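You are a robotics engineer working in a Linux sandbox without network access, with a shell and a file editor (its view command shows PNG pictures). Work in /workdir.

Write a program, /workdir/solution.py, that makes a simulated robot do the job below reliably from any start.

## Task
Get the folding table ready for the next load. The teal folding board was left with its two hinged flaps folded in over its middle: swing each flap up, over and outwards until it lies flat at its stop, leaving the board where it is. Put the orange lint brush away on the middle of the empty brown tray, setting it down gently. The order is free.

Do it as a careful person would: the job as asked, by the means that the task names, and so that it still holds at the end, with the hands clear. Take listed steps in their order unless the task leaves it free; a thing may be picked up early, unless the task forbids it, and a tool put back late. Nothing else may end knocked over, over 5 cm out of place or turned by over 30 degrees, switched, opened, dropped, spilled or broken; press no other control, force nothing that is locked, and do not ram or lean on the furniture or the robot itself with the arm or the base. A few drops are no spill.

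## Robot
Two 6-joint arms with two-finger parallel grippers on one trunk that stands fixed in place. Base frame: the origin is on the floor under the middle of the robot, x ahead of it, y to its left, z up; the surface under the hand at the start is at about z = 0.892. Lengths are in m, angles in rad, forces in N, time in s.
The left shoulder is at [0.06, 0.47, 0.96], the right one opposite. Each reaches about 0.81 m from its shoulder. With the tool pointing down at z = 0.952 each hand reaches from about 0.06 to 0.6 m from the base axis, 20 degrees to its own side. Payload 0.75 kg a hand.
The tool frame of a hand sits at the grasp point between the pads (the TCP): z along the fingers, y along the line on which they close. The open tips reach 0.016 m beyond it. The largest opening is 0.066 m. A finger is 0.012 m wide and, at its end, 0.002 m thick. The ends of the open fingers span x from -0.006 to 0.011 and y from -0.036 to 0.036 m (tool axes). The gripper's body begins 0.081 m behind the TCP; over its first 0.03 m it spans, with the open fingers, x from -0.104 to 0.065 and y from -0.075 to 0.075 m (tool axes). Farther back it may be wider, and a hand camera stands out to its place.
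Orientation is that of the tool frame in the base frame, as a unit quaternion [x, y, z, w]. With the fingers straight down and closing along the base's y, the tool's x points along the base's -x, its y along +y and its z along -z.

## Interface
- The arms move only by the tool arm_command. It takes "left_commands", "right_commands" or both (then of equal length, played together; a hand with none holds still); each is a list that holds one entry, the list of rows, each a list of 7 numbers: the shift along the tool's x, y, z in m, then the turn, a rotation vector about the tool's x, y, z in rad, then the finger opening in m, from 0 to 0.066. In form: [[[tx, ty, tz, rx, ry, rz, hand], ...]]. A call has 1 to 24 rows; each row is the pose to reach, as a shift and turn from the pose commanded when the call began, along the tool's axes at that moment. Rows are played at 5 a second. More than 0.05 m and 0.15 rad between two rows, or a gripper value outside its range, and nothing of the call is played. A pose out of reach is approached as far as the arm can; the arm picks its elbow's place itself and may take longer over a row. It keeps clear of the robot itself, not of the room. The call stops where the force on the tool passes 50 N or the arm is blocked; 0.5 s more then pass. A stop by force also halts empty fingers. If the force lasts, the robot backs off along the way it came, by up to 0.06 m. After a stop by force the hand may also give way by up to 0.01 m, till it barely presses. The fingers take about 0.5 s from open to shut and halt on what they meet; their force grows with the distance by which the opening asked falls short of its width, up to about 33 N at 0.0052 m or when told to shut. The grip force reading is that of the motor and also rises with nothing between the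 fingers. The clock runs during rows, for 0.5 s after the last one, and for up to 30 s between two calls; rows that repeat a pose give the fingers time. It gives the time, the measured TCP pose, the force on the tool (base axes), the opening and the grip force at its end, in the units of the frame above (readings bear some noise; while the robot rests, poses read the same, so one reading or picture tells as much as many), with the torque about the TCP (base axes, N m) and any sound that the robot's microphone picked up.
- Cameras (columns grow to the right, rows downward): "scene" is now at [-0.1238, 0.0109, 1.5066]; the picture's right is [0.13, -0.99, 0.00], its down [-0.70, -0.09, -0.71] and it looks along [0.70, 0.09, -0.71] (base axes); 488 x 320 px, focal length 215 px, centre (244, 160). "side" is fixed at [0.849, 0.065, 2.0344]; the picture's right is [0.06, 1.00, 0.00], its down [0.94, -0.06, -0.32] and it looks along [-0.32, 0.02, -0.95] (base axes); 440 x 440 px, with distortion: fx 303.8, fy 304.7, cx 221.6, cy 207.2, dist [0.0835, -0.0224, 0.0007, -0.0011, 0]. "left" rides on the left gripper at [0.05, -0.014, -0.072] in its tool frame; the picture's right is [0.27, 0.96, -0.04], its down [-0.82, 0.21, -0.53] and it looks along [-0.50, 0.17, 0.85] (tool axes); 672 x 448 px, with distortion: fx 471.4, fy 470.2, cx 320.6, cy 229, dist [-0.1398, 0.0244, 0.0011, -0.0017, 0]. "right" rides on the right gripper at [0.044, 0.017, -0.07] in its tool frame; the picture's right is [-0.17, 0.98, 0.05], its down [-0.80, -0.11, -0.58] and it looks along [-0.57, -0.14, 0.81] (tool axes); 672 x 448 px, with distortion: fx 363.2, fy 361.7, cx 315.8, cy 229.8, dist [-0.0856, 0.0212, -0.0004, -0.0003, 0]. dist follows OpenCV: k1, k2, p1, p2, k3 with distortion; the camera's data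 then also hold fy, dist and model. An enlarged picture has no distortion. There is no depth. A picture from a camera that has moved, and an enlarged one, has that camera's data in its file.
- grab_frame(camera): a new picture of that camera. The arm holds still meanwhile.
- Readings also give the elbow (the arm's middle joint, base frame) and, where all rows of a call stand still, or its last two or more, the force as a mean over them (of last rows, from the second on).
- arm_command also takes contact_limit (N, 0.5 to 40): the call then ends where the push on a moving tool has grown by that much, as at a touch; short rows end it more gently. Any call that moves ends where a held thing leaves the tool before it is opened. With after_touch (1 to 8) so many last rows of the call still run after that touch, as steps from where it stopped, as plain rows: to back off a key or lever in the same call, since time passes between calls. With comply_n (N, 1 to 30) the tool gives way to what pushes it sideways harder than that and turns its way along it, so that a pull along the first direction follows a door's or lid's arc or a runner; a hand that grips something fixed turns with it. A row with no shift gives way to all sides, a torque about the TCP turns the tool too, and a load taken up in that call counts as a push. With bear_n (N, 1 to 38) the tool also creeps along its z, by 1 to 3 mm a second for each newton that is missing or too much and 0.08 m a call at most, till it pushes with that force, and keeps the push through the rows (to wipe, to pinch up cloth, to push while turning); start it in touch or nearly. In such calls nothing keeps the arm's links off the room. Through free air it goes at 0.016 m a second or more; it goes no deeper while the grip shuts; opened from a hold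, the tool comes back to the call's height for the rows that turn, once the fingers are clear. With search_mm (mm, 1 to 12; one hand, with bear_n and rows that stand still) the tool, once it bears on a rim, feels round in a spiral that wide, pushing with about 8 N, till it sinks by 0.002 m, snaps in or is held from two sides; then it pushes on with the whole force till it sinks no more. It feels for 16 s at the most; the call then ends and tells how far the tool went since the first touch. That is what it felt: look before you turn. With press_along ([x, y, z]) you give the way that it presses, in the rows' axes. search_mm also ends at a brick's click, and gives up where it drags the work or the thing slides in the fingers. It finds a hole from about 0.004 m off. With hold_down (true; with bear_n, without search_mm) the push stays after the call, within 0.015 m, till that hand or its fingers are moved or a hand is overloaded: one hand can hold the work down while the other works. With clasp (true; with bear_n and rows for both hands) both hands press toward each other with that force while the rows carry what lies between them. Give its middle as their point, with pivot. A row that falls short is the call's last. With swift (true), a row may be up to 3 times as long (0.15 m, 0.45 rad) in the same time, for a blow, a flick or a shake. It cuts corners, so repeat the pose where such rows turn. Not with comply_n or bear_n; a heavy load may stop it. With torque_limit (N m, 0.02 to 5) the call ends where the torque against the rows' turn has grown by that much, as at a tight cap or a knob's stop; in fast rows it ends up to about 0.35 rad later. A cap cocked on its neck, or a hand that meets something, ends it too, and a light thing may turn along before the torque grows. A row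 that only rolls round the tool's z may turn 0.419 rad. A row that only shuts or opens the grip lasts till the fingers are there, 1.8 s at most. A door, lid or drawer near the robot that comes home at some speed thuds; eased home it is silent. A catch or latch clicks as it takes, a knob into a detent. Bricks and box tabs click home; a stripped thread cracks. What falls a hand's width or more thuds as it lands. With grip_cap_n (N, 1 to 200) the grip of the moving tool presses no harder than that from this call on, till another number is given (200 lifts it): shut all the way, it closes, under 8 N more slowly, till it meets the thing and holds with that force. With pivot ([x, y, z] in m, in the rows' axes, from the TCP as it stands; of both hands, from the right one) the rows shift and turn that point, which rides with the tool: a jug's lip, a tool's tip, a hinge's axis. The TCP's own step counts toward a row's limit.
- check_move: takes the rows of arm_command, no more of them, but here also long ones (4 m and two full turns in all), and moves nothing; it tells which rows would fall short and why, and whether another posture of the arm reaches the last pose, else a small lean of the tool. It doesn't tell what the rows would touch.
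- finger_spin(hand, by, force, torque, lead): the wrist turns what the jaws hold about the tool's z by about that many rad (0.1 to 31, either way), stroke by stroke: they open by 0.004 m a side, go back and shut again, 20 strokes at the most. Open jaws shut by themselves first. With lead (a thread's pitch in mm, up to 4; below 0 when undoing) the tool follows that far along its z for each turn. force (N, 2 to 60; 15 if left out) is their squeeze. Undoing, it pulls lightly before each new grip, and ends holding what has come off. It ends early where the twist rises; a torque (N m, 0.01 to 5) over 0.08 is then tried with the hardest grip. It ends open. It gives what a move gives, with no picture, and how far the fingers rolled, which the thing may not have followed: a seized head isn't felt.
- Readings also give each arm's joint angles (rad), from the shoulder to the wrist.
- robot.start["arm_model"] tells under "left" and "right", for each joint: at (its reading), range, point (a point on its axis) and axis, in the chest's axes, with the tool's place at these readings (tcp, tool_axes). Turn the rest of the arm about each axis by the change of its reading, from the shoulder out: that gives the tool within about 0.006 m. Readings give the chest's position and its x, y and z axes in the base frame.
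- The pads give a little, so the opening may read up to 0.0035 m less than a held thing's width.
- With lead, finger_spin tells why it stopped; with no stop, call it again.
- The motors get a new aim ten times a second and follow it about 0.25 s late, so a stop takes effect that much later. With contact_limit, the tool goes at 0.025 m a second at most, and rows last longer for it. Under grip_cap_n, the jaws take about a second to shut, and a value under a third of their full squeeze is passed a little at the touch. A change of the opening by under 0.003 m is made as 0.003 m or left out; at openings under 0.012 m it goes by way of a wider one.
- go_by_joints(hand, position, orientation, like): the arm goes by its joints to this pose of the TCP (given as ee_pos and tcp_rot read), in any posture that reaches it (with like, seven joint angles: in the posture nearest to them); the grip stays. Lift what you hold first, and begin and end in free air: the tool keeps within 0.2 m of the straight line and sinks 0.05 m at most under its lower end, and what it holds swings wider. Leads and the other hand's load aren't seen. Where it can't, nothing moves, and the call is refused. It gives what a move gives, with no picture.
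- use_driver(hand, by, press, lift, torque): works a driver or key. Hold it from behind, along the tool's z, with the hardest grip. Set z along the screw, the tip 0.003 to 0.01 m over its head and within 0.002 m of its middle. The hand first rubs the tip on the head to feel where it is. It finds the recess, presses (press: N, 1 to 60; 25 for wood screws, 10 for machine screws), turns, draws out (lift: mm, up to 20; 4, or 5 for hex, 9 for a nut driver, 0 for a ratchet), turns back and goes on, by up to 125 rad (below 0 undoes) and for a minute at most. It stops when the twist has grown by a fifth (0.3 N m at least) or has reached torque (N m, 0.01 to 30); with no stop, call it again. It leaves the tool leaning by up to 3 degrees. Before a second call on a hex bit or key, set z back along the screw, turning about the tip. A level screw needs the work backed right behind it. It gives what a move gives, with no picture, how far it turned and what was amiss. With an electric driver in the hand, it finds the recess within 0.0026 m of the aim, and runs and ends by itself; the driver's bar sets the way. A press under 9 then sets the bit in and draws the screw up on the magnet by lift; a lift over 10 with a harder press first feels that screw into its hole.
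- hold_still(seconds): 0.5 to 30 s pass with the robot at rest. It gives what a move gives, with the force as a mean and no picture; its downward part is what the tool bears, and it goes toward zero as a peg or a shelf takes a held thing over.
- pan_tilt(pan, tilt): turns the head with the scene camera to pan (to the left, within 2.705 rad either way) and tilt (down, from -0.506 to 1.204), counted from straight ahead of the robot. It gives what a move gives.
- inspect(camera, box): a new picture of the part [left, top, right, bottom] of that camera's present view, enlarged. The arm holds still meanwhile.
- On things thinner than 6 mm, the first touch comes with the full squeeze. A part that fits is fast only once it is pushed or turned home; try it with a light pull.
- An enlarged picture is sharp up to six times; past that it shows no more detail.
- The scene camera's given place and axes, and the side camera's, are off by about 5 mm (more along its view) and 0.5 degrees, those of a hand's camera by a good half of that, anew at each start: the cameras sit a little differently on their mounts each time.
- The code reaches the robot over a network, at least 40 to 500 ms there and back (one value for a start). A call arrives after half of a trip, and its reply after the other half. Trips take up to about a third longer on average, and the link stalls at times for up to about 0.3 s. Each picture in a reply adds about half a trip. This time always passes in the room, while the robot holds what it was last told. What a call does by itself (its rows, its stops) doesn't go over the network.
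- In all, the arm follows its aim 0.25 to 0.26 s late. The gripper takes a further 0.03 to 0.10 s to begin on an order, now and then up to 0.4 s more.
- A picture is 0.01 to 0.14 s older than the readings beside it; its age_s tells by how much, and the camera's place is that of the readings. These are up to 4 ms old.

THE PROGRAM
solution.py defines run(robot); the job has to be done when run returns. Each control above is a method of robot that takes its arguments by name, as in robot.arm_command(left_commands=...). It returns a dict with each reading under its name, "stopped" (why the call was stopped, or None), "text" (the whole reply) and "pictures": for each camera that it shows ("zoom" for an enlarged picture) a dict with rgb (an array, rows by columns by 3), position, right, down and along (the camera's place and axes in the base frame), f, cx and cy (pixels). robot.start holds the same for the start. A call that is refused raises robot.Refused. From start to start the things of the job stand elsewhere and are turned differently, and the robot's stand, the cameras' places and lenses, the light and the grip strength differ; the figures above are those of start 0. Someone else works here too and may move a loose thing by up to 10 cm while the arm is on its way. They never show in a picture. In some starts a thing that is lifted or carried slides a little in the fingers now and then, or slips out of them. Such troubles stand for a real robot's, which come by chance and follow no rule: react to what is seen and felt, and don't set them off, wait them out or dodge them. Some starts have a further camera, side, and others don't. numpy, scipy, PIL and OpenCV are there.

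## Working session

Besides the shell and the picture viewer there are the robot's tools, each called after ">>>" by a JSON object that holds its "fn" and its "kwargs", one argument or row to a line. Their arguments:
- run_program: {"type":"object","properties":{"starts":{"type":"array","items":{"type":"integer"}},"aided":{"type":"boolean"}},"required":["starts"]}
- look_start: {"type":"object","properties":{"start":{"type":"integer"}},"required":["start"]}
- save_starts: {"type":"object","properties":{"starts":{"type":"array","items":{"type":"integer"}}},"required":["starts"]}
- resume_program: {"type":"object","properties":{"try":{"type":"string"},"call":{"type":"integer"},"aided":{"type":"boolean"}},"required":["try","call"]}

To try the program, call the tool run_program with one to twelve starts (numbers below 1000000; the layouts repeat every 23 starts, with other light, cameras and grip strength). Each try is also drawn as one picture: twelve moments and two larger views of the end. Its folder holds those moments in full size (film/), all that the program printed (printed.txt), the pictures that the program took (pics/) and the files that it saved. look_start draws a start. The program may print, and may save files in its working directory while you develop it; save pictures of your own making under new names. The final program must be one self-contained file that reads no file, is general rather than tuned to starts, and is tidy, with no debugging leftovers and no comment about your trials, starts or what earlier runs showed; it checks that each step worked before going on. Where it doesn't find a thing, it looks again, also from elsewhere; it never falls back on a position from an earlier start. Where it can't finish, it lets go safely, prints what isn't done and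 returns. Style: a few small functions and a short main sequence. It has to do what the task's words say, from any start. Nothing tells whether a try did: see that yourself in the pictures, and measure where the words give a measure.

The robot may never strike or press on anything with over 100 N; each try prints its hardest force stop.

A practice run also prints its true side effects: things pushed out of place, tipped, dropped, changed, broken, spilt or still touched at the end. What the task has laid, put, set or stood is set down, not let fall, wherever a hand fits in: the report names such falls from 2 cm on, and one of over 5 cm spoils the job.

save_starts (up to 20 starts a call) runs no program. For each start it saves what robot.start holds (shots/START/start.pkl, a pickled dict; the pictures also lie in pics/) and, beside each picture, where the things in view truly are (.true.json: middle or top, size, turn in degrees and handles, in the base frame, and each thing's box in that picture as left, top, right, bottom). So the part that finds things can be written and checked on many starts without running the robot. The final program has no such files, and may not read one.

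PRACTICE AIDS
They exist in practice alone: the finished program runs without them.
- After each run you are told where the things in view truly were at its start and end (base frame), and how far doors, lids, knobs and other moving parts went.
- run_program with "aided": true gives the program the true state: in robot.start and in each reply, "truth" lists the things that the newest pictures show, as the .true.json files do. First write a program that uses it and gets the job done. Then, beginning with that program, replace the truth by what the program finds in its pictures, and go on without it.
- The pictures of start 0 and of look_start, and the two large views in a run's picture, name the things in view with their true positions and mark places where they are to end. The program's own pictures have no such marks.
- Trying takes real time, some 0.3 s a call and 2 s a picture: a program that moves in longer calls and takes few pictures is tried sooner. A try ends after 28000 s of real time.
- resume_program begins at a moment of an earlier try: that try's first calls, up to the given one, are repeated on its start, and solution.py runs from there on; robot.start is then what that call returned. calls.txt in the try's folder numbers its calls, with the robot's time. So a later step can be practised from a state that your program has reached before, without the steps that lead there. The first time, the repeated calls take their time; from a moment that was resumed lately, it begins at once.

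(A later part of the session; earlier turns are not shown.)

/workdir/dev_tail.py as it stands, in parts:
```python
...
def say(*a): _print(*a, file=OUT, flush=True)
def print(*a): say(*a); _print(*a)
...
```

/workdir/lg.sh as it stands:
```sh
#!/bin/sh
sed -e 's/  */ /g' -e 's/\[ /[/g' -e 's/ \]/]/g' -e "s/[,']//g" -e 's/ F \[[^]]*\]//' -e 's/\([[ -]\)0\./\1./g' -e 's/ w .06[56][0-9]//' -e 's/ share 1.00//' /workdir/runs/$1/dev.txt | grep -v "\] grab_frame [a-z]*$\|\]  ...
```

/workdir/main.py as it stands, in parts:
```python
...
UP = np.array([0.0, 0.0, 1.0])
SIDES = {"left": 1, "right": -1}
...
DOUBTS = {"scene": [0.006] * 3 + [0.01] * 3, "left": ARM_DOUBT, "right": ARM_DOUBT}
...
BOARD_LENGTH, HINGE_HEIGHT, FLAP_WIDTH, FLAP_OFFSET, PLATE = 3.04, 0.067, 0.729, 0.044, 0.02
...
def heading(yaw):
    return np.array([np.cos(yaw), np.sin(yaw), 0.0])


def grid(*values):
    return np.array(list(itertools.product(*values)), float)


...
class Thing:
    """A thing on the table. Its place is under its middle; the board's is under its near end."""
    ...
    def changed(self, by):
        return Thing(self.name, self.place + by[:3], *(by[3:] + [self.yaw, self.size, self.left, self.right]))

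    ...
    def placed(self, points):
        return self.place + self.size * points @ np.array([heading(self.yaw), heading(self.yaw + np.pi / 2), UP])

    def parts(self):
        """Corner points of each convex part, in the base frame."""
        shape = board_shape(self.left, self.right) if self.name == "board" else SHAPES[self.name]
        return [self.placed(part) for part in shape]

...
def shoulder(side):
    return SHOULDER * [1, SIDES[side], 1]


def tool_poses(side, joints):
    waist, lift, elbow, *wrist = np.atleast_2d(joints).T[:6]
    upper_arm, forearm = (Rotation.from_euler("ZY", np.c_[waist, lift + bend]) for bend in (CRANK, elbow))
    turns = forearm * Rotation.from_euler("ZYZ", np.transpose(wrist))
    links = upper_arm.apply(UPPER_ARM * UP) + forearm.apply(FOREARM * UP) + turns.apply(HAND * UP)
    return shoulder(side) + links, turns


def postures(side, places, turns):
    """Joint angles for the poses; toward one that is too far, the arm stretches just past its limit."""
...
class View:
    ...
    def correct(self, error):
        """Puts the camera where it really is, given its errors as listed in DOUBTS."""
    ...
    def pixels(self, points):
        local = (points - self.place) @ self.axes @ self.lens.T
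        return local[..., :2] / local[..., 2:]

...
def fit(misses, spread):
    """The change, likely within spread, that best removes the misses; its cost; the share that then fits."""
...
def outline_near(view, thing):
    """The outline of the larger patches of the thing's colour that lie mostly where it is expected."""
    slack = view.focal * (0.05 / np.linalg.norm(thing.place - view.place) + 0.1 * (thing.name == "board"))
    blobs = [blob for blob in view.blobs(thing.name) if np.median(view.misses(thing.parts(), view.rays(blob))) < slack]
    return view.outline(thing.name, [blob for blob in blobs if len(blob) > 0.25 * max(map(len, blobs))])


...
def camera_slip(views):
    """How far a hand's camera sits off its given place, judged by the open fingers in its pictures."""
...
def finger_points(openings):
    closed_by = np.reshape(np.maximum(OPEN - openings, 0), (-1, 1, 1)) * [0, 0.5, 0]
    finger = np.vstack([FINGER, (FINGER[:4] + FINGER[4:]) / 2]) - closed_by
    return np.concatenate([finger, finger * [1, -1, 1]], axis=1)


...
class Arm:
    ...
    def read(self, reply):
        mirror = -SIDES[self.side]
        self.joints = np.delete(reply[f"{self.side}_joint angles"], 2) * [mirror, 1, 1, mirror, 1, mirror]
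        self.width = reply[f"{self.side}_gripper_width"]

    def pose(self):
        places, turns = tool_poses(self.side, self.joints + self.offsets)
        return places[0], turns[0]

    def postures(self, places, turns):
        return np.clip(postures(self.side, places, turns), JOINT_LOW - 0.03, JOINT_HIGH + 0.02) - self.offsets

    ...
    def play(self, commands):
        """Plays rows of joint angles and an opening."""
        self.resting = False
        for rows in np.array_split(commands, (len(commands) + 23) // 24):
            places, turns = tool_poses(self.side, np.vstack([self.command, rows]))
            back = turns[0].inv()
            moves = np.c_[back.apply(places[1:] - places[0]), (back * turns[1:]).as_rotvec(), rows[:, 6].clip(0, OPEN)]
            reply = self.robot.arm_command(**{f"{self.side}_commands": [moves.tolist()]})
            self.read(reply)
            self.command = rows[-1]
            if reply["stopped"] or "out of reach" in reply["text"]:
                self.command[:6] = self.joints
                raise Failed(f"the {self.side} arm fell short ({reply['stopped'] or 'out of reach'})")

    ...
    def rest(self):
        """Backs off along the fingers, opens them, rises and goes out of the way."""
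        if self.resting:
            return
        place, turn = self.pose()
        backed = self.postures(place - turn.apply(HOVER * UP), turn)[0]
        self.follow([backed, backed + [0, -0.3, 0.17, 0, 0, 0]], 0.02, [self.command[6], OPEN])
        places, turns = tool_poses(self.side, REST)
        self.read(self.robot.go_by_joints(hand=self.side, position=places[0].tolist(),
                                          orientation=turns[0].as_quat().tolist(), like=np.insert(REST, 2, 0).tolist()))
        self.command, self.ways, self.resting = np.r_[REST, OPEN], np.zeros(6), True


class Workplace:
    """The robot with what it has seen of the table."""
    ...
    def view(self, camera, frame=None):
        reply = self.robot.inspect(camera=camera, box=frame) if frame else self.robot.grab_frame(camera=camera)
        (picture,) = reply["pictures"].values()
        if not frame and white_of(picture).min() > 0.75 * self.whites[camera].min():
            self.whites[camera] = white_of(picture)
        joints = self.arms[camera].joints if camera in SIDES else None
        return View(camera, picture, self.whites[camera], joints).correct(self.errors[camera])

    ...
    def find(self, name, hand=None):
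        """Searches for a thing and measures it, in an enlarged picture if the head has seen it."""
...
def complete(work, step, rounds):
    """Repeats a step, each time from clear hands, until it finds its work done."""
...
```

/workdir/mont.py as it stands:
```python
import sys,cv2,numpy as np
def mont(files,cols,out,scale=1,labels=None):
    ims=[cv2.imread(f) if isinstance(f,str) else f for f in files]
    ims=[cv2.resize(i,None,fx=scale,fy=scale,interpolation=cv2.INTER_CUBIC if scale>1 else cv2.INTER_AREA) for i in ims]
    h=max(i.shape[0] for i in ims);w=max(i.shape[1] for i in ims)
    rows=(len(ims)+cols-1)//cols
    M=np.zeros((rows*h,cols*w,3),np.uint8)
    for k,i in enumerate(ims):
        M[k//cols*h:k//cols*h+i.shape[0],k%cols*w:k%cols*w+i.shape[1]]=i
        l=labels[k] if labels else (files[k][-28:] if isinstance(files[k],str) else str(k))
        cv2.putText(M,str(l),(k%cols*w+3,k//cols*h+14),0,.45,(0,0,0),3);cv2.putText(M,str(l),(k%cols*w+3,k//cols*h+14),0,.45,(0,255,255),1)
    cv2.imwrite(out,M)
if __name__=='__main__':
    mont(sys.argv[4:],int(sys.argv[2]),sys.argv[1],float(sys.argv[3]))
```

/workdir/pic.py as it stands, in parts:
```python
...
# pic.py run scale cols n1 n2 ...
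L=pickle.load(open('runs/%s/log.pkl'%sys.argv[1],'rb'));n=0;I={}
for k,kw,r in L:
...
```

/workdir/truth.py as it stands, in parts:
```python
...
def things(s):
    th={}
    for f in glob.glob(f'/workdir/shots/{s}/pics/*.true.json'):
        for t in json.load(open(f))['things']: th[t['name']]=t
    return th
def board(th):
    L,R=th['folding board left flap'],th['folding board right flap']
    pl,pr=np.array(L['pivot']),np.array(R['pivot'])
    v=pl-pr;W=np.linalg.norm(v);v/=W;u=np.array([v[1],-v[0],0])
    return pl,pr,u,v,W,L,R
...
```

View /workdir/v/p1.png

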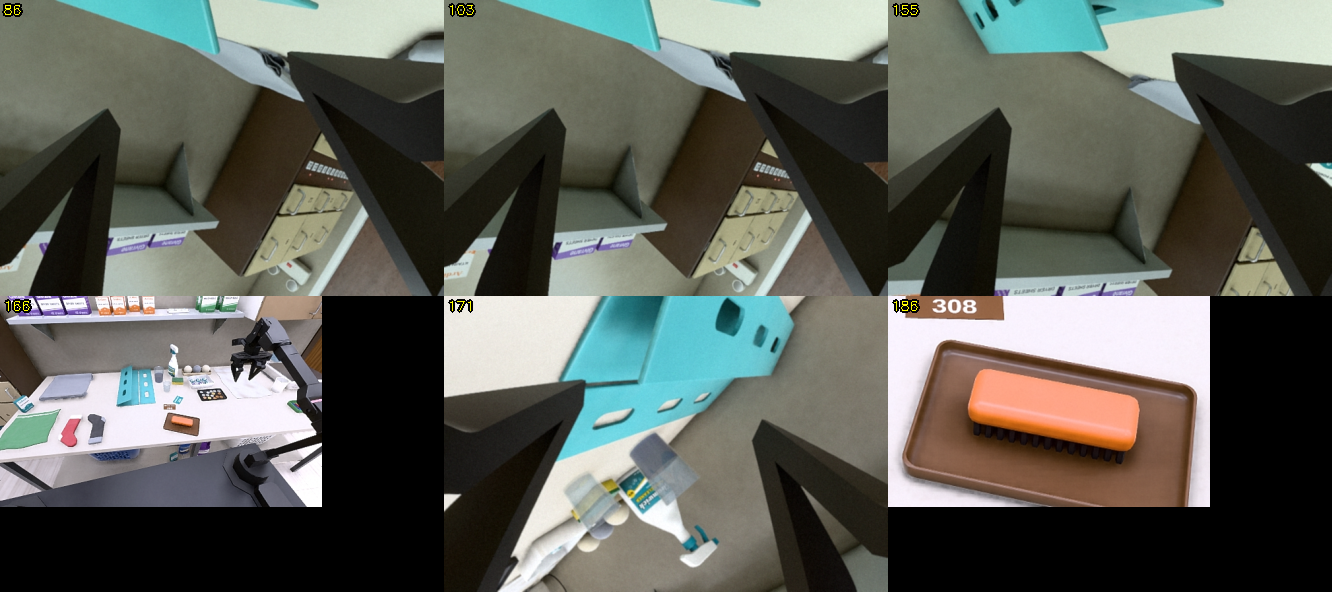

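```bash
cd /workdir && cat > cal_eval.py <<'E'
import pickle,sys,numpy as np,cv2,main,truth,vis
from main import *
from mont import mont
np.set_printoptions(precision=1,suppress=True,linewidth=220,floatmode='fixed')
def load(run):
    L=pickle.load(open('runs/%s/log.pkl'%run,'rb'))
    class R: start=L[0][2]
    w=Workplace(R);views=[];board=None
    for k,kw,r in L:
        if k=='cal': break
        if k=='match' and r['name']=='board': board=Thing(**r)
        if k in('grab_frame','inspect'):
            setattr(R,k,staticmethod(lambda **kw:r))
            for a in w.arms.values():
                if a.side+'_joint angles' in r: a.read(r)
            views.append(w.view(kw['camera'],kw.get('box')))
        elif k in('arm_command','go_by_joints'):
            for a in w.arms.values(): a.read(r)
    return w,board,views[-7:]
def true_board(s):
    p,yaw,W=vis.true_board(truth.things(s%23));return Thing('board',p+0.015*W*heading(yaw),yaw,W,np.radians(160),np.radians(140.8))
def cal(board,views,spread):
    slips={'scene':np.zeros(3),'left':camera_slip(views[1:4]),'right':camera_slip(views[4:])}
    outlines=[outline_near(v.correct(np.zeros(len(DOUBTS[v.camera]))),board) for v in views]
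    def unpack(change):
        errors = dict(zip(DOUBTS, np.split(change[7:], [6, 15])))
        return board.changed(change[:7]), {name: np.r_[by[:3] + slips[name], by[3:]] for name, by in errors.items()}
    def misses(change):
        thing, errors = unpack(change);parts = thing.parts()
        return np.hstack([view.correct(errors[view.camera]).misses(parts, rays) for view, rays in zip(views, outlines)])
    change,cost,share=fit(misses,np.hstack([spread,*DOUBTS.values()]));misses(change)
    return (*unpack(change),cost,outlines)
def draw(v,thing,rays):
    im=np.uint8(np.clip(v.image*220,0,255))[:,:,::-1].copy()
    px=cv2.projectPoints(np.c_[rays,np.ones(len(rays))],np.zeros(3),np.zeros(3),v.lens,v.distortion)[0][:,0]
    for p,m in zip(px,v.misses(thing.parts(),rays)): cv2.circle(im,tuple(np.int32(p).tolist()),2,(0,160,0) if abs(m)<1 else (0,200,255) if abs(m)<3 else (0,0,255),-1)
    return im
if __name__=='__main__':
  ims=[]
  for run in sys.argv[1:]:
    s=int(run.split('start')[1]);w,b,views=load(run);T=true_board(s)
    tb,te,tc,_=cal(T,views,[.001,.001,.0005,.003,.0005,.003,.003])
    eb,ee,ec,ol=cal(b,views,[0.05,0.05,0.05,0.05,0.02,0.1,0.1])
    print(run,'cost %.1f true %.1f'%(ec,tc),'dplace',(eb.place-T.place)*1e3,'dyaw %.2f dsize %.1f'%(np.degrees(eb.yaw-T.yaw),(eb.size-T.size)*1e3),'rms',np.array([np.sqrt(np.mean(np.minimum(v.misses(eb.parts(),r)**2,9))) for v,r in zip(views,ol)]))
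    for side in SIDES:
        o=[]
        for dip in (.4,.9):
            d=eb.place-shoulder(side);t=Rotation.from_euler('ZY',[np.arctan2(d[1],d[0])*.7,np.pi/2+dip]);loc=np.array([0.1,0,.45])
            q=postures(side,eb.placed(loc),t)[0]
            o.append(((tool_poses(side,q-ee[side][3:]+te[side][3:])[0][0]-tb.placed(loc))-(tool_poses(side,q)[0][0]-eb.placed(loc)))*1e3)
        print('  ',side,'est',ee[side]*1e3,'true',te[side][3:]*1e3,'rel err',*o)
    ims+=[draw(v,eb,r) for v,r in zip(views[1:],ol[1:])]
  mont(ims[-12:],3,'v/p.png',0.66)
E
python3 cal_eval.py 008_start0 008_start1 008_start3 008_start17
```

```text
008_start0 cost 32.1 true 42.5 dplace [ 3.6  3.9 -3.0] dyaw -0.65 dsize 1.7 rms [0.4 0.7 0.6 0.6 0.6 0.6 0.6]
   left est [  6.5   1.8  -2.0  -4.0   9.0  -2.1  22.5 -50.1  32.4] true [-10.9  -6.8  10.9  22.8 -44.2  22.5] rel err [-2.5  1.0  1.6] [-3.8  1.1 -0.0]
   right est [  1.8   2.7  -2.6  -8.8  -1.2   2.3  13.9  -5.4 -11.4] true [-10.7  -2.0  -0.5  18.2  -6.7 -17.0] rel err [ 2.2  3.6 -0.9] [ 2.1  4.1 -1.0]
008_start1 cost 35.0 true 26.5 dplace [-1.2  5.6  0.0] dyaw 0.69 dsize 0.6 rms [0.3 0.5 0.5 0.5 0.8 0.8 0.5]
   left est [ 1.6 -0.3 -1.7 -1.2  3.1 -0.1 37.9  0.4  5.2] true [-8.4  6.9 -6.2 33.1  4.8 13.7] rel err [-1.0 -0.2  0.4] [-2.3 -0.5 -0.8]
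   right est [  2.7  -6.0   1.2   2.8  -0.6  -9.1  35.9 -21.2 -70.6] true [ -1.4  -2.9  -1.5  22.8 -16.8 -59.4] rel err [ 2.7  0.1 -1.7] [ 2.7 -0.8 -1.7]
008_start3 cost 93.9 true 70.0 dplace [-6.2 -6.4 -3.4] dyaw -0.78 dsize 1.3 rms [0.5 1.0 1.8 1.9 0.6 0.5 0.5]
   left est [  0.5   8.1   4.4  -9.8  -3.4  -4.3 -15.8 -29.7  23.0] true [ -7.8  -5.3  -0.0  -3.8 -17.6  10.6] rel err [ 0.2 -1.5 -4.2] [-0.3 -0.7 -4.2]
   right est [ -0.6   5.1  -1.3   5.6   5.7  -1.5 -57.4  17.0 -14.7] true [ 15.5   7.2 -10.4 -54.0  24.6 -17.9] rel err [-0.2  0.1  1.5] [-2.1  0.6 -1.0]
008_start17 cost 56.9 true 68.3 dplace [-3.2  2.1 -2.8] dyaw -0.32 dsize 0.9 rms [0.3 0.6 0.6 0.5 1.0 0.7 0.4]
   left est [ -0.3  -0.1   1.3 -17.1   4.7   1.0  53.0   4.5 -61.2] true [-18.5   3.7  -3.9  50.7   7.8 -65.8] rel err [0.5 0.3 0.4] [-0.5  0.2 -0.4]
   right est [-0.7  3.2  0.9 -9.4  5.3 -6.3 18.2 19.6 -5.5] true [-10.4   5.4 -10.3  21.0  22.8 -10.6] rel err [ 0.9  0.8 -1.2] [ 0.1  1.3 -1.5]
```

View /workdir/v/p.png

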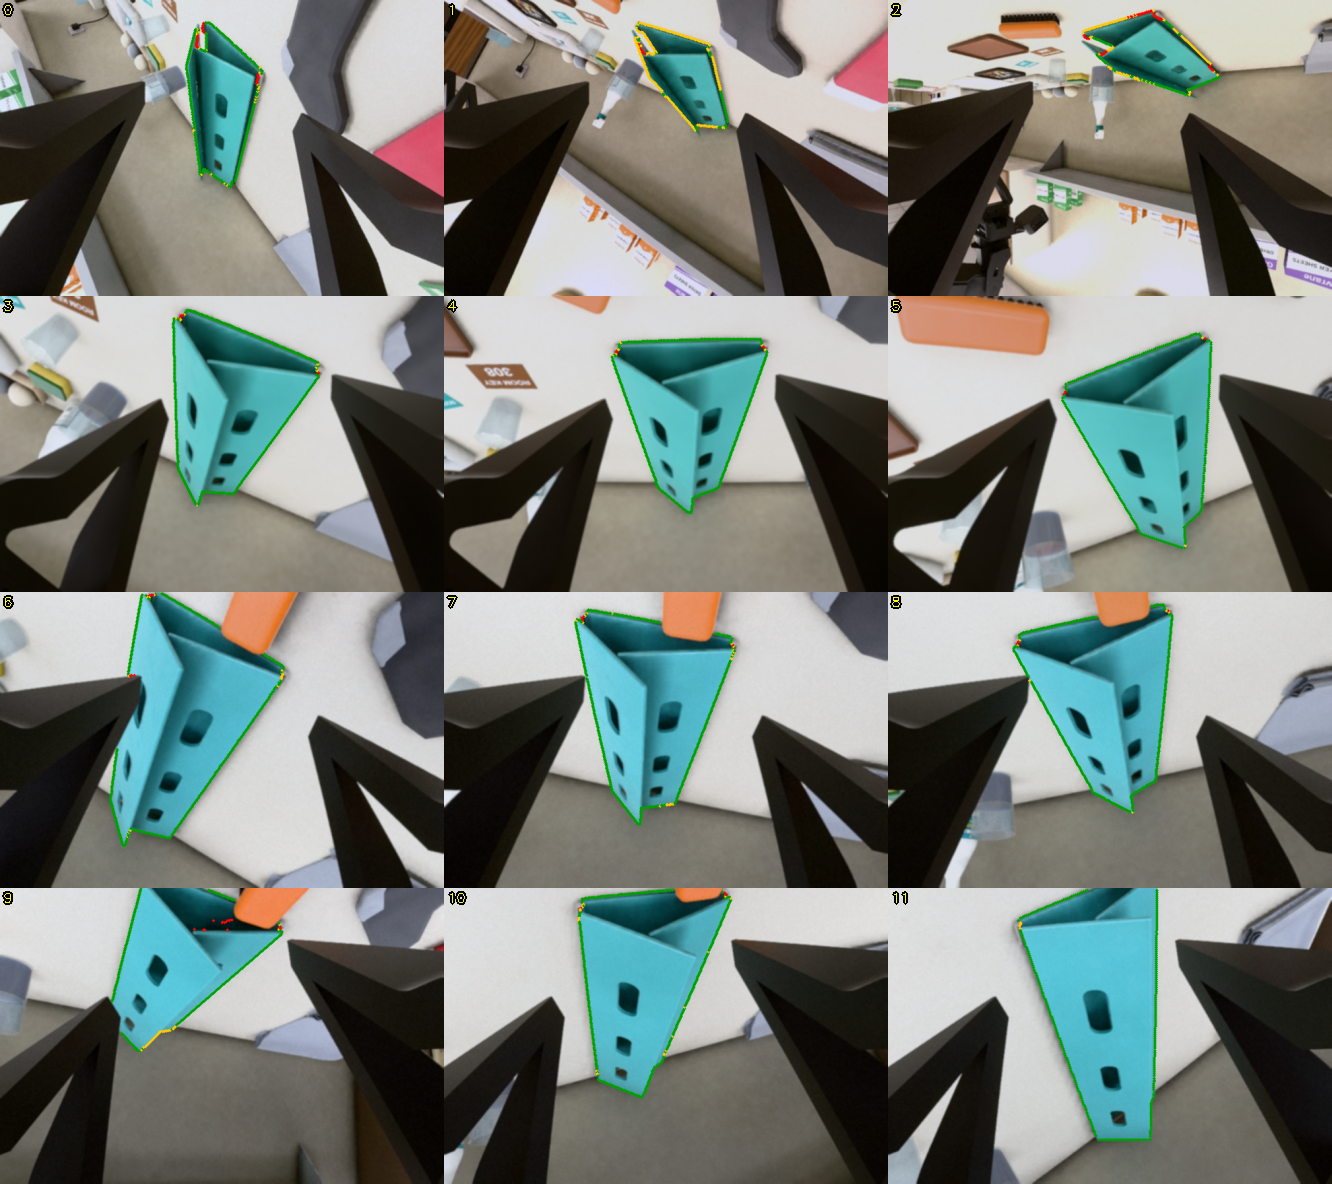

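```bash
cd /workdir && python3 - <<'E'
from cal_eval import *
L=pickle.load(open('runs/008_start0/log.pkl','rb'));n=0
for k,kw,r in L:
    if k=='cal':break
    if k=='arm_command': last=r
    if k=='grab_frame' and kw['camera']!='scene':
        c=kw['camera'];p=r['pictures'][c];t=Rotation.from_quat(last[c+'_tcp_rot'])
        print(c,list(r.keys())[:6],t.inv().apply(np.array(p['position'])-last[c+'_ee_pos'])*1e3,p.get('age_s'), (np.array(r[c+'_joint angles'])-last[c+'_joint angles'])*1e3 if c+'_joint angles' in r else None)
for c in SIDES:
    st=L[0][2];print(c,Rotation.from_quat(st[c+'_tcp_rot']).inv().apply(np.array(st['pictures'][c]['position'])-st[c+'_ee_pos'])*1e3)
w,b,views=load('008_start0')
for v in views[1:]: print(v.camera,v.joints*1e3,camera_slip([v])*1e3, tool_poses(v.camera,v.joints)[1].inv().apply(v.place-tool_poses(v.camera,v.joints)[0])*1e3)
E
```

```text
left ['stopped', 'text', 'taken', 'truth', 'pictures'] [ 49.6 -14.4 -72.1] 0.015 None
left ['stopped', 'text', 'taken', 'truth', 'pictures'] [ 50.0 -14.5 -72.6] 0.038 None
left ['stopped', 'text', 'taken', 'truth', 'pictures'] [ 49.8 -14.8 -72.8] 0.016 None
right ['stopped', 'text', 'taken', 'truth', 'pictures'] [ 41.6  15.7 -70.2] 0.032 None
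right ['stopped', 'text', 'taken', 'truth', 'pictures'] [ 43.0  15.3 -70.1] 0.034 None
right ['stopped', 'text', 'taken', 'truth', 'pictures'] [ 42.3  15.5 -70.2] 0.029 None
left [ 49.7 -14.6 -72.7]
right [ 42.3  15.1 -70.1]
left [  37.0  -37.0 1583.0 -323.0 1250.0 -117.0] [-0.0  0.7 -0.5] [[ 49.6 -14.7 -71.5]]
left [-248.0 -150.0 1709.0   68.0 1119.0 -215.0] [-0.8  0.8  0.5] [[ 50.4 -14.6 -72.7]]
left [-454.0   -7.0 1548.0  358.0 1295.0 -148.0] [0.2 0.7 1.0] [[ 49.7 -14.7 -73.0]]
right [1466.0  569.0  822.0 -763.0 1129.0  721.0] [  6.2   2.8 -12.6] [[ 42.2  16.1 -70.3]]
right [1279.0  599.0  876.0 -534.0  836.0 1066.0] [ 1.7 -0.2 -2.7] [[ 42.8  15.2 -70.2]]
right [1038.0  681.0  728.0   66.0  768.0 1012.0] [ 2.1 -0.8 -2.9] [[ 42.1  15.6 -70.5]]
```

```bash
cd /workdir && sed -i "s/^def cal(board,views,spread):/def cal(board,views,spread):\n    for v in views: v.correct(np.zeros(len(DOUBTS[v.camera])))/" cal_eval.py && python3 cal_eval.py 008_start0 008_start1 008_start3 008_start17; cat > an14.py <<'E'
from cal_eval import *
run=sys.argv[1];s=int(run.split('start')[1]);w,b,views=load(run);T=true_board(s)
tb,te,tc,_=cal(T,views,[.001,.001,.0005,.003,.0005,.003,.003])
L=pickle.load(open('runs/%s/log.pkl'%run,'rb'));n=0
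for k,kw,r in L:
    if k in('arm_command','grab_frame','inspect','go_by_joints','pan_tilt'): n+=1
    if k=='arm_command' and n in map(int,sys.argv[2:]):
        side=list(kw)[0].split('_')[0];a=w.arms[side];a.read(r);a.offsets=te[side][3:];p,t=a.pose()
        F=p+t.apply(finger_points(np.array([a.width]))[0][[0,1,2,3,12,13,14,15]])
        for flap in SIDES:
            ang=getattr(tb,flap);along, outward = heading(tb.yaw), SIDES[flap] * heading(tb.yaw + np.pi / 2)
            radial, normal = outward * np.cos(ang) + UP * np.sin(ang), UP * np.cos(ang) - outward * np.sin(ang)
            corner = tb.place + tb.size * (outward / 2 + HINGE_HEIGHT * UP + FLAP_WIDTH * radial - FLAP_OFFSET * normal)
            print(n,flap,*((F-corner)@np.array([along,-radial,normal]).T*1e3)[[0,3,4,7]])
E
python3 an14.py 008_start17 87 88; ./lg.sh 008_start17 | grep -n "right (" | head -4
```

```text
008_start0 cost 28.0 true 42.5 dplace [ 7.4  1.6 -2.1] dyaw -0.66 dsize 2.4 rms [0.4 0.6 0.5 0.6 0.5 0.5 0.6]
   left est [ -0.2   0.7   0.0  -7.2  -0.1   3.1  23.5 -43.9  29.6] true [-10.9  -6.8  10.9  22.8 -44.2  22.5] rel err [ 2.6  0.1 -1.2] [ 2.7 -0.1 -1.0]
   right est [  2.3  -0.7  -3.2 -13.5  -2.6   0.9  19.1  -8.0 -17.0] true [-10.7  -2.0  -0.5  18.2  -6.7 -17.0] rel err [ 3.5  2.7 -1.5] [ 3.6  2.6 -1.5]
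008_start1 cost 19.2 true 26.5 dplace [ 0.5  4.0 -1.8] dyaw -0.06 dsize 2.2 rms [0.3 0.4 0.5 0.4 0.5 0.5 0.4]
   left est [-0.9  2.1 -3.1 -4.4  2.8  0.4 32.8  2.0 17.6] true [-8.4  6.9 -6.2 33.1  4.8 13.7] rel err [ 1.9 -0.7 -0.8] [ 1.3 -0.4 -1.6]
   right est [  4.2   1.7  -2.3  -1.1  -1.6  -3.3  23.8 -18.4 -58.9] true [ -1.4  -2.9  -1.5  22.8 -16.8 -59.4] rel err [ 2.3  1.7 -1.2] [ 2.0  1.6 -1.2]
008_start3 cost 51.5 true 70.0 dplace [-5.3 -5.7 -0.5] dyaw -0.34 dsize 0.7 rms [0.5 1.0 1.0 1.1 0.5 0.5 0.4]
   left est [ -2.9  -2.5   2.3 -11.0  -3.2  -2.6  -3.8 -18.5  11.4] true [ -7.8  -5.3  -0.0  -3.8 -17.6  10.6] rel err [ 0.4 -2.3 -0.0] [ 0.1 -2.3 -0.0]
   right est [ -4.3   2.9  -0.9   8.6   0.0  -1.0 -54.1  21.6 -19.7] true [ 15.5   7.2 -10.4 -54.0  24.6 -17.9] rel err [ 0.8 -0.2  0.8] [ 0.1 -0.2 -0.3]
008_start17 cost 59.2 true 68.3 dplace [-2.5  1.1 -2.1] dyaw -0.21 dsize 1.6 rms [0.3 0.6 0.6 0.5 1.0 0.8 0.4]
   left est [ -1.0   0.3   1.1 -17.6   3.1  -0.4  50.5   5.8 -63.6] true [-18.5   3.7  -3.9  50.7   7.8 -65.8] rel err [ 1.0 -0.3 -0.3] [ 0.6 -0.2 -0.8]
   right est [ -1.3   1.6  -1.0 -10.4   5.8  -8.7  21.7  21.4  -9.7] true [-10.4   5.4 -10.3  21.0  22.8 -10.6] rel err [ 0.8  0.5 -0.6] [ 0.6  0.4 -0.8]
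87 left [-10.8  33.2  -8.9] [-10.8  29.5   0.3] [ 19.7  -0.8 -33.7] [ 22.1  -7.0 -26.4]
87 right [-10.8  19.9  28.2] [-10.8  29.7  29.8] [ 19.7  16.0 -13.6] [ 22.1  25.5 -15.2]
88 left [ 16.7  35.6 -11.6] [16.8 31.9 -2.4] [ 47.3   1.9 -36.6] [ 49.7  -4.4 -29.3]
88 right [16.7 16.4 28.9] [16.8 26.2 30.5] [ 47.3  12.1 -12.8] [ 49.7  21.6 -14.5]
1: [1] t=3 l [.287 .183 1.178] err [-1.5 1.9 6.2] (right (140.8 [.809 -.044])) (left (160.0 [.827 .108])) (lint ([.516 .093 .847] -3.0 0)) (amenity ([.386 -.266 .836] 62.0 0))
72: [88] t=165 r [.603 .046 .904] err [-1.5 .7 -.] w .0519 (right (140.8 [.826 -.046])) (left (160.0 [.843 .106]))
73: [89] t=168 r [.591 .018 .918] err [-1.5 .5 -5.9] w .0323 (right (138.5 [.826 -.05])) (left (160.0 [.842 .102]))
74: [90] t=171 r [.581 -.025 .924] err [-.5 .3 -2.9] w .0238 (right (140.8 [.827 -.05]))
```

```bash
cd /workdir && cat > probe2.py <<'E'
def _run(robot):
    work = Workplace(robot)
    complete(work, calibrate, 2)
    for name in ('tray', 'brush'):
        try: work.find(name)
        except Failed as e: print(e)
    b = work.known['board']; v = work.view('scene')
    px = v.pixels(b.placed(grid((0.1, 2.6), (-0.9, -2.0), (0, 0.5))))
    work.view('scene', np.clip([px.min(0), px.max(0)], 0, [488, 320]).astype(int).ravel().tolist())
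    say('CUP', LAST.get('dosing cup'))
E
cat main.py dev_tail.py probe2.py > solution.py
```

```text
(no output)
```

>>> {"fn": "run_program", "kwargs": {
  "starts": [0,1,2,3,4,5,6,7,8,9],
  "aided": true
}}

```text
start 0: the program ran to its end; ended at 54 s after 31 calls; force stops 0; side effects: none; picture: runs/009_start0/film.png
truly, at the start (base frame, m): folding board right flap middle [0.839, 0.339, 0.948], turned to 140.8 degrees (shut 0.0, open 160.0); folding board left flap middle [0.837, 0.404, 0.931], turned to 160.0 degrees (shut 0.0, open 160.0); lint brush middle [0.512, 0.216, 0.911], turned -95.0 degrees; amenity tray middle [0.409, -0.02, 0.899], turned 145.0 degrees; sock pair middle [0.435, 0.536, 0.901]; sock pair middle [0.436, 0.688, 0.901]; laundry token middle [0.64, -0.359, 0.897], turned 103.0 degrees
truly, at the end (base frame, m): folding board right flap middle [0.839, 0.339, 0.948], turned to 140.8 degrees (shut 0.0, open 160.0); folding board left flap middle [0.837, 0.404, 0.931], turned to 160.0 degrees (shut 0.0, open 160.0); lint brush middle [0.512, 0.216, 0.911], turned -95.0 degrees; amenity tray middle [0.409, -0.02, 0.899], turned 145.0 degrees; sock pair middle [0.435, 0.536, 0.901]; sock pair middle [0.436, 0.688, 0.901]
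truly, parts that move: folding board right flap turns from 0 (shut) to 160 (open) degrees: 140.8 at the start, 140.8 to 140.8 on the way, 140.8 at the end; folding board left flap turns from 0 (shut) to 160 (open) degrees: 160 at the start, 160 to 160 on the way, 160 at the end

start 1: the program ran to its end; ended at 51 s after 31 calls; force stops 0; side effects: none; picture: runs/009_start1/film.png
truly, at the start (base frame, m): folding board right flap middle [0.815, 0.069, 0.852], turned to 140.8 degrees (shut 0.0, open 160.0); folding board left flap middle [0.813, 0.129, 0.837], turned to 160.0 degrees (shut 0.0, open 160.0); lint brush middle [0.442, -0.004, 0.819], turned 172.0 degrees; amenity tray middle [0.442, -0.182, 0.808], turned -172.0 degrees; sock pair middle [0.446, 0.243, 0.81]; sock pair middle [0.444, 0.381, 0.81]
truly, at the end (base frame, m): folding board right flap middle [0.815, 0.069, 0.852], turned to 140.8 degrees (shut 0.0, open 160.0); folding board left flap middle [0.813, 0.129, 0.837], turned to 160.0 degrees (shut 0.0, open 160.0); lint brush middle [0.442, -0.004, 0.819], turned 172.0 degrees; amenity tray middle [0.442, -0.182, 0.808], turned -172.0 degrees; sock pair middle [0.444, 0.381, 0.81]; face cloth middle [0.471, 0.62, 0.804], its own corners [[0.62, 0.513, 0.804], [0.582, 0.755, 0.804], [0.335, 0.721, 0.806], [0.374, 0.479, 0.804]], 100% lying open
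truly, parts that move: folding board right flap turns from 0 (shut) to 160 (open) degrees: 140.8 at the start, 140.8 to 140.8 on the way, 140.8 at the end; folding board left flap turns from 0 (shut) to 160 (open) degrees: 160 at the start, 160 to 160 on the way, 160 at the end

start 2: the program ran to its end; ended at 58 s after 31 calls; force stops 0; side effects: none; picture: runs/009_start2/film.png
truly, at the start (base frame, m): folding board right flap middle [0.805, 0.154, 0.865], turned to 140.8 degrees (shut 0.0, open 160.0); folding board left flap middle [0.797, 0.217, 0.849], turned to 160.0 degrees (shut 0.0, open 160.0); lint brush middle [0.461, 0.042, 0.829], turned -86.0 degrees; amenity tray middle [0.501, -0.252, 0.818], turned -16.0 degrees; sock pair middle [0.418, 0.3, 0.819]; room key card middle [0.592, -0.114, 0.811], turned -131.0 degrees; sock pair middle [0.405, 0.439, 0.819]; room key card middle [0.673, -0.197, 0.811], turned -63.0 degrees; dosing cup middle [0.713, -0.069, 0.843], turned 73.0 degrees
truly, at the end (base frame, m): folding board right flap middle [0.805, 0.154, 0.865], turned to 140.8 degrees (shut 0.0, open 160.0); folding board left flap middle [0.797, 0.217, 0.849], turned to 160.0 degrees (shut 0.0, open 160.0); lint brush middle [0.461, 0.042, 0.829], turned -86.0 degrees; amenity tray middle [0.501, -0.252, 0.818], turned -16.0 degrees; sock pair middle [0.405, 0.439, 0.819]; sock pair middle [0.418, 0.3, 0.819]; face cloth middle [0.413, 0.682, 0.813], its own corners [[0.571, 0.587, 0.813], [0.513, 0.826, 0.813], [0.268, 0.772, 0.815], [0.326, 0.532, 0.813]], 100% lying open
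truly, parts that move: folding board right flap turns from 0 (shut) to 160 (open) degrees: 140.8 at the start, 140.8 to 140.8 on the way, 140.8 at the end; folding board left flap turns from 0 (shut) to 160 (open) degrees: 160 at the start, 160 to 160 on the way, 160 at the end

start 3: the program ran to its end; ended at 54 s after 30 calls; force stops 0; side effects: none; picture: runs/009_start3/film.png
truly, at the start (base frame, m): folding board right flap middle [0.804, -0.463, 0.985], turned to 140.8 degrees (shut 0.0, open 160.0); folding board left flap middle [0.809, -0.391, 0.967], turned to 160.0 degrees (shut 0.0, open 160.0); lint brush middle [0.406, -0.514, 0.941], turned -128.0 degrees; amenity tray middle [0.416, -0.763, 0.93], turned -104.0 degrees; sock pair middle [0.411, -0.217, 0.933]; face cloth middle [0.49, 0.205, 0.926], its own corners [[0.643, 0.065, 0.926], [0.632, 0.342, 0.926], [0.35, 0.337, 0.929], [0.361, 0.06, 0.926]], 100% lying open; sock pair middle [0.428, -0.061, 0.933]
truly, at the end (base frame, m): folding board right flap middle [0.804, -0.463, 0.985], turned to 140.8 degrees (shut 0.0, open 160.0); folding board left flap middle [0.809, -0.391, 0.967], turned to 160.0 degrees (shut 0.0, open 160.0); lint brush middle [0.406, -0.514, 0.941], turned -128.0 degrees; amenity tray middle [0.416, -0.763, 0.93], turned -104.0 degrees; sock pair middle [0.411, -0.217, 0.933]; face cloth middle [0.49, 0.205, 0.926], its own corners [[0.643, 0.065, 0.926], [0.632, 0.342, 0.926], [0.35, 0.337, 0.929], [0.361, 0.06, 0.926]], 100% lying open; room key card middle [0.557, -0.685, 0.924], turned -100.0 degrees
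truly, parts that move: folding board right flap turns from 0 (shut) to 160 (open) degrees: 140.8 at the start, 140.8 to 140.8 on the way, 140.8 at the end; folding board left flap turns from 0 (shut) to 160 (open) degrees: 160 at the start, 160 to 160 on the way, 160 at the end

start 4: the program ran to its end; ended at 50 s after 31 calls; force stops 0; side effects: none; picture: runs/009_start4/film.png
truly, at the start (base frame, m): folding board right flap middle [0.792, -0.038, 0.867], turned to 140.8 degrees (shut 0.0, open 160.0); folding board left flap middle [0.798, 0.024, 0.851], turned to 160.0 degrees (shut 0.0, open 160.0); lint brush middle [0.5, -0.053, 0.831], turned -88.0 degrees; amenity tray middle [0.366, -0.297, 0.82], turned 42.0 degrees; sock pair middle [0.452, 0.186, 0.821]; room key card middle [0.594, -0.206, 0.813], turned -80.0 degrees; sock pair middle [0.47, 0.322, 0.821]; room key card middle [0.616, -0.361, 0.813], turned -67.0 degrees
truly, at the end (base frame, m): folding board right flap middle [0.792, -0.038, 0.867], turned to 140.8 degrees (shut 0.0, open 160.0); folding board left flap middle [0.798, 0.024, 0.851], turned to 160.0 degrees (shut 0.0, open 160.0); lint brush middle [0.5, -0.053, 0.831], turned -88.0 degrees; amenity tray middle [0.366, -0.297, 0.82], turned 42.0 degrees; sock pair middle [0.47, 0.322, 0.821]; face cloth middle [0.53, 0.554, 0.815], its own corners [[0.661, 0.428, 0.815], [0.658, 0.671, 0.815], [0.41, 0.672, 0.817], [0.414, 0.429, 0.815]], 100% lying open
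truly, parts that move: folding board right flap turns from 0 (shut) to 160 (open) degrees: 140.8 at the start, 140.8 to 140.8 on the way, 140.8 at the end; folding board left flap turns from 0 (shut) to 160 (open) degrees: 160 at the start, 160 to 160 on the way, 160 at the end

start 5: the program ran to its end; ended at 62 s after 31 calls; force stops 0; side effects: none; picture: runs/009_start5/film.png
truly, at the start (base frame, m): folding board right flap middle [0.846, 0.353, 0.971], turned to 140.8 degrees (shut 0.0, open 160.0); folding board left flap middle [0.838, 0.426, 0.952], turned to 160.0 degrees (shut 0.0, open 160.0); lint brush middle [0.345, 0.308, 0.928], turned 165.0 degrees; amenity tray middle [0.518, 0.067, 0.916], turned -71.0 degrees; sock pair middle [0.414, 0.523, 0.918]; sock pair middle [0.401, 0.679, 0.918]
truly, at the end (base frame, m): folding board right flap middle [0.846, 0.353, 0.971], turned to 140.8 degrees (shut 0.0, open 160.0); folding board left flap middle [0.838, 0.426, 0.952], turned to 160.0 degrees (shut 0.0, open 160.0); lint brush middle [0.345, 0.308, 0.928], turned 165.0 degrees; amenity tray middle [0.518, 0.067, 0.916], turned -71.0 degrees; sock pair middle [0.414, 0.523, 0.918]; sock pair middle [0.401, 0.679, 0.918]
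truly, parts that move: folding board right flap turns from 0 (shut) to 160 (open) degrees: 140.8 at the start, 140.8 to 140.8 on the way, 140.8 at the end; folding board left flap turns from 0 (shut) to 160 (open) degrees: 160 at the start, 160 to 160 on the way, 160 at the end

start 6: the program ran to its end; ended at 58 s after 30 calls; force stops 0; side effects: none; picture: runs/009_start6/film.png
truly, at the start (base frame, m): folding board right flap middle [0.835, -0.374, 0.97], turned to 140.8 degrees (shut 0.0, open 160.0); folding board left flap middle [0.838, -0.303, 0.952], turned to 160.0 degrees (shut 0.0, open 160.0); lint brush middle [0.49, -0.473, 0.928], turned -168.0 degrees; amenity tray middle [0.355, -0.79, 0.916], turned 134.0 degrees; face cloth middle [0.501, 0.279, 0.911], its own corners [[0.658, 0.145, 0.911], [0.638, 0.42, 0.911], [0.358, 0.405, 0.913], [0.378, 0.13, 0.911]], 100% lying open; sock pair middle [0.437, -0.143, 0.918]
truly, at the end (base frame, m): folding board right flap middle [0.835, -0.374, 0.97], turned to 140.8 degrees (shut 0.0, open 160.0); folding board left flap middle [0.838, -0.303, 0.952], turned to 160.0 degrees (shut 0.0, open 160.0); lint brush middle [0.49, -0.473, 0.928], turned -168.0 degrees; amenity tray middle [0.355, -0.79, 0.916], turned 134.0 degrees; face cloth middle [0.501, 0.279, 0.911], its own corners [[0.658, 0.145, 0.911], [0.638, 0.42, 0.911], [0.358, 0.405, 0.913], [0.378, 0.13, 0.911]], 100% lying open
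truly, parts that move: folding board right flap turns from 0 (shut) to 160 (open) degrees: 140.8 at the start, 140.8 to 140.8 on the way, 140.8 at the end; folding board left flap turns from 0 (shut) to 160 (open) degrees: 160 at the start, 160 to 160 on the way, 160 at the end

start 7: the program ran to its end; ended at 49 s after 32 calls; force stops 0; side effects: none; picture: runs/009_start7/film.png
truly, at the start (base frame, m): folding board right flap middle [0.772, 0.065, 0.89], turned to 140.8 degrees (shut 0.0, open 160.0); folding board left flap middle [0.771, 0.129, 0.874], turned to 160.0 degrees (shut 0.0, open 160.0); lint brush middle [0.369, -0.011, 0.851], turned 179.0 degrees; amenity tray middle [0.362, -0.243, 0.841], turned 129.0 degrees; sock pair middle [0.397, 0.255, 0.844]; sock pair middle [0.399, 0.397, 0.844]; room key card middle [0.568, -0.156, 0.835], turned -81.0 degrees; room key card middle [0.536, -0.31, 0.835], turned -92.0 degrees
truly, at the end (base frame, m): folding board right flap middle [0.772, 0.065, 0.89], turned to 140.8 degrees (shut 0.0, open 160.0); folding board left flap middle [0.771, 0.129, 0.874], turned to 160.0 degrees (shut 0.0, open 160.0); lint brush middle [0.369, -0.011, 0.851], turned 179.0 degrees; amenity tray middle [0.362, -0.243, 0.841], turned 129.0 degrees; sock pair middle [0.399, 0.397, 0.844]; face cloth middle [0.433, 0.643, 0.838], its own corners [[0.583, 0.529, 0.838], [0.551, 0.778, 0.838], [0.296, 0.75, 0.84], [0.329, 0.501, 0.838]], 100% lying open; sock pair middle [0.397, 0.255, 0.844]; laundry token middle [0.575, -0.527, 0.839], turned 107.0 degrees; dollar coin middle [0.581, -0.491, 0.839], turned 122.0 degrees
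truly, parts that move: folding board right flap turns from 0 (shut) to 160 (open) degrees: 140.8 at the start, 140.8 to 140.8 on the way, 140.8 at the end; folding board left flap turns from 0 (shut) to 160 (open) degrees: 160 at the start, 160 to 160 on the way, 160 at the end

start 8: the program ran to its end; ended at 52 s after 31 calls; force stops 0; side effects: none; picture: runs/009_start8/film.png
truly, at the start (base frame, m): folding board right flap middle [0.836, 0.084, 0.863], turned to 140.8 degrees (shut 0.0, open 160.0); folding board left flap middle [0.831, 0.147, 0.846], turned to 160.0 degrees (shut 0.0, open 160.0); lint brush middle [0.451, 0.069, 0.825], turned 49.0 degrees; amenity tray middle [0.475, -0.246, 0.814], turned 108.0 degrees; sock pair middle [0.459, 0.246, 0.816]; sock pair middle [0.453, 0.384, 0.816]; room key card middle [0.616, -0.201, 0.808], turned -126.0 degrees
truly, at the end (base frame, m): folding board right flap middle [0.836, 0.084, 0.863], turned to 140.8 degrees (shut 0.0, open 160.0); folding board left flap middle [0.831, 0.147, 0.846], turned to 160.0 degrees (shut 0.0, open 160.0); lint brush middle [0.451, 0.069, 0.825], turned 49.0 degrees; amenity tray middle [0.475, -0.246, 0.814], turned 108.0 degrees; sock pair middle [0.453, 0.384, 0.816]; face cloth middle [0.471, 0.625, 0.81], its own corners [[0.624, 0.524, 0.81], [0.577, 0.764, 0.81], [0.331, 0.722, 0.812], [0.378, 0.481, 0.81]], 100% lying open
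truly, parts that move: folding board right flap turns from 0 (shut) to 160 (open) degrees: 140.8 at the start, 140.8 to 140.8 on the way, 140.8 at the end; folding board left flap turns from 0 (shut) to 160 (open) degrees: 160 at the start, 160 to 160 on the way, 160 at the end

start 9: the program ran to its end; ended at 51 s after 31 calls; force stops 0; side effects: none; picture: runs/009_start9/film.png
truly, at the start (base frame, m): folding board right flap middle [0.829, 0.035, 0.934], turned to 140.8 degrees (shut 0.0, open 160.0); folding board left flap middle [0.833, 0.105, 0.916], turned to 160.0 degrees (shut 0.0, open 160.0); lint brush middle [0.371, -0.16, 0.892], turned 8.0 degrees; amenity tray middle [0.367, -0.339, 0.881], turned -96.0 degrees; sock pair middle [0.445, 0.262, 0.883]; room key card middle [0.566, -0.214, 0.874], turned -89.0 degrees; room key card middle [0.556, -0.375, 0.874], turned -128.0 degrees; sock pair middle [0.457, 0.412, 0.883]
truly, at the end (base frame, m): folding board right flap middle [0.829, 0.035, 0.934], turned to 140.8 degrees (shut 0.0, open 160.0); folding board left flap middle [0.833, 0.105, 0.916], turned to 160.0 degrees (shut 0.0, open 160.0); lint brush middle [0.371, -0.16, 0.892], turned 8.0 degrees; amenity tray middle [0.367, -0.339, 0.881], turned -96.0 degrees; sock pair middle [0.457, 0.412, 0.883]; sock pair middle [0.445, 0.262, 0.883]; room key card middle [0.556, -0.375, 0.874], turned -128.0 degrees; laundry token middle [0.585, -0.518, 0.879], turned -167.0 degrees; face cloth middle [0.51, 0.669, 0.877], its own corners [[0.661, 0.538, 0.877], [0.643, 0.804, 0.877], [0.373, 0.792, 0.879], [0.39, 0.526, 0.877]], 100% lying open; dollar coin middle [0.588, -0.555, 0.879], turned 136.0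 degrees; quarter coin middle [0.614, -0.512, 0.879], turned 114.0 degrees; laundry token middle [0.592, -0.597, 0.879], turned 121.0 degrees
truly, parts that move: folding board right flap turns from 0 (shut) to 160 (open) degrees: 140.8 at the start, 140.8 to 140.8 on the way, 140.8 at the end; folding board left flap turns from 0 (shut) to 160 (open) degrees: 160 at the start, 160 to 160 on the way, 160 at the end
```

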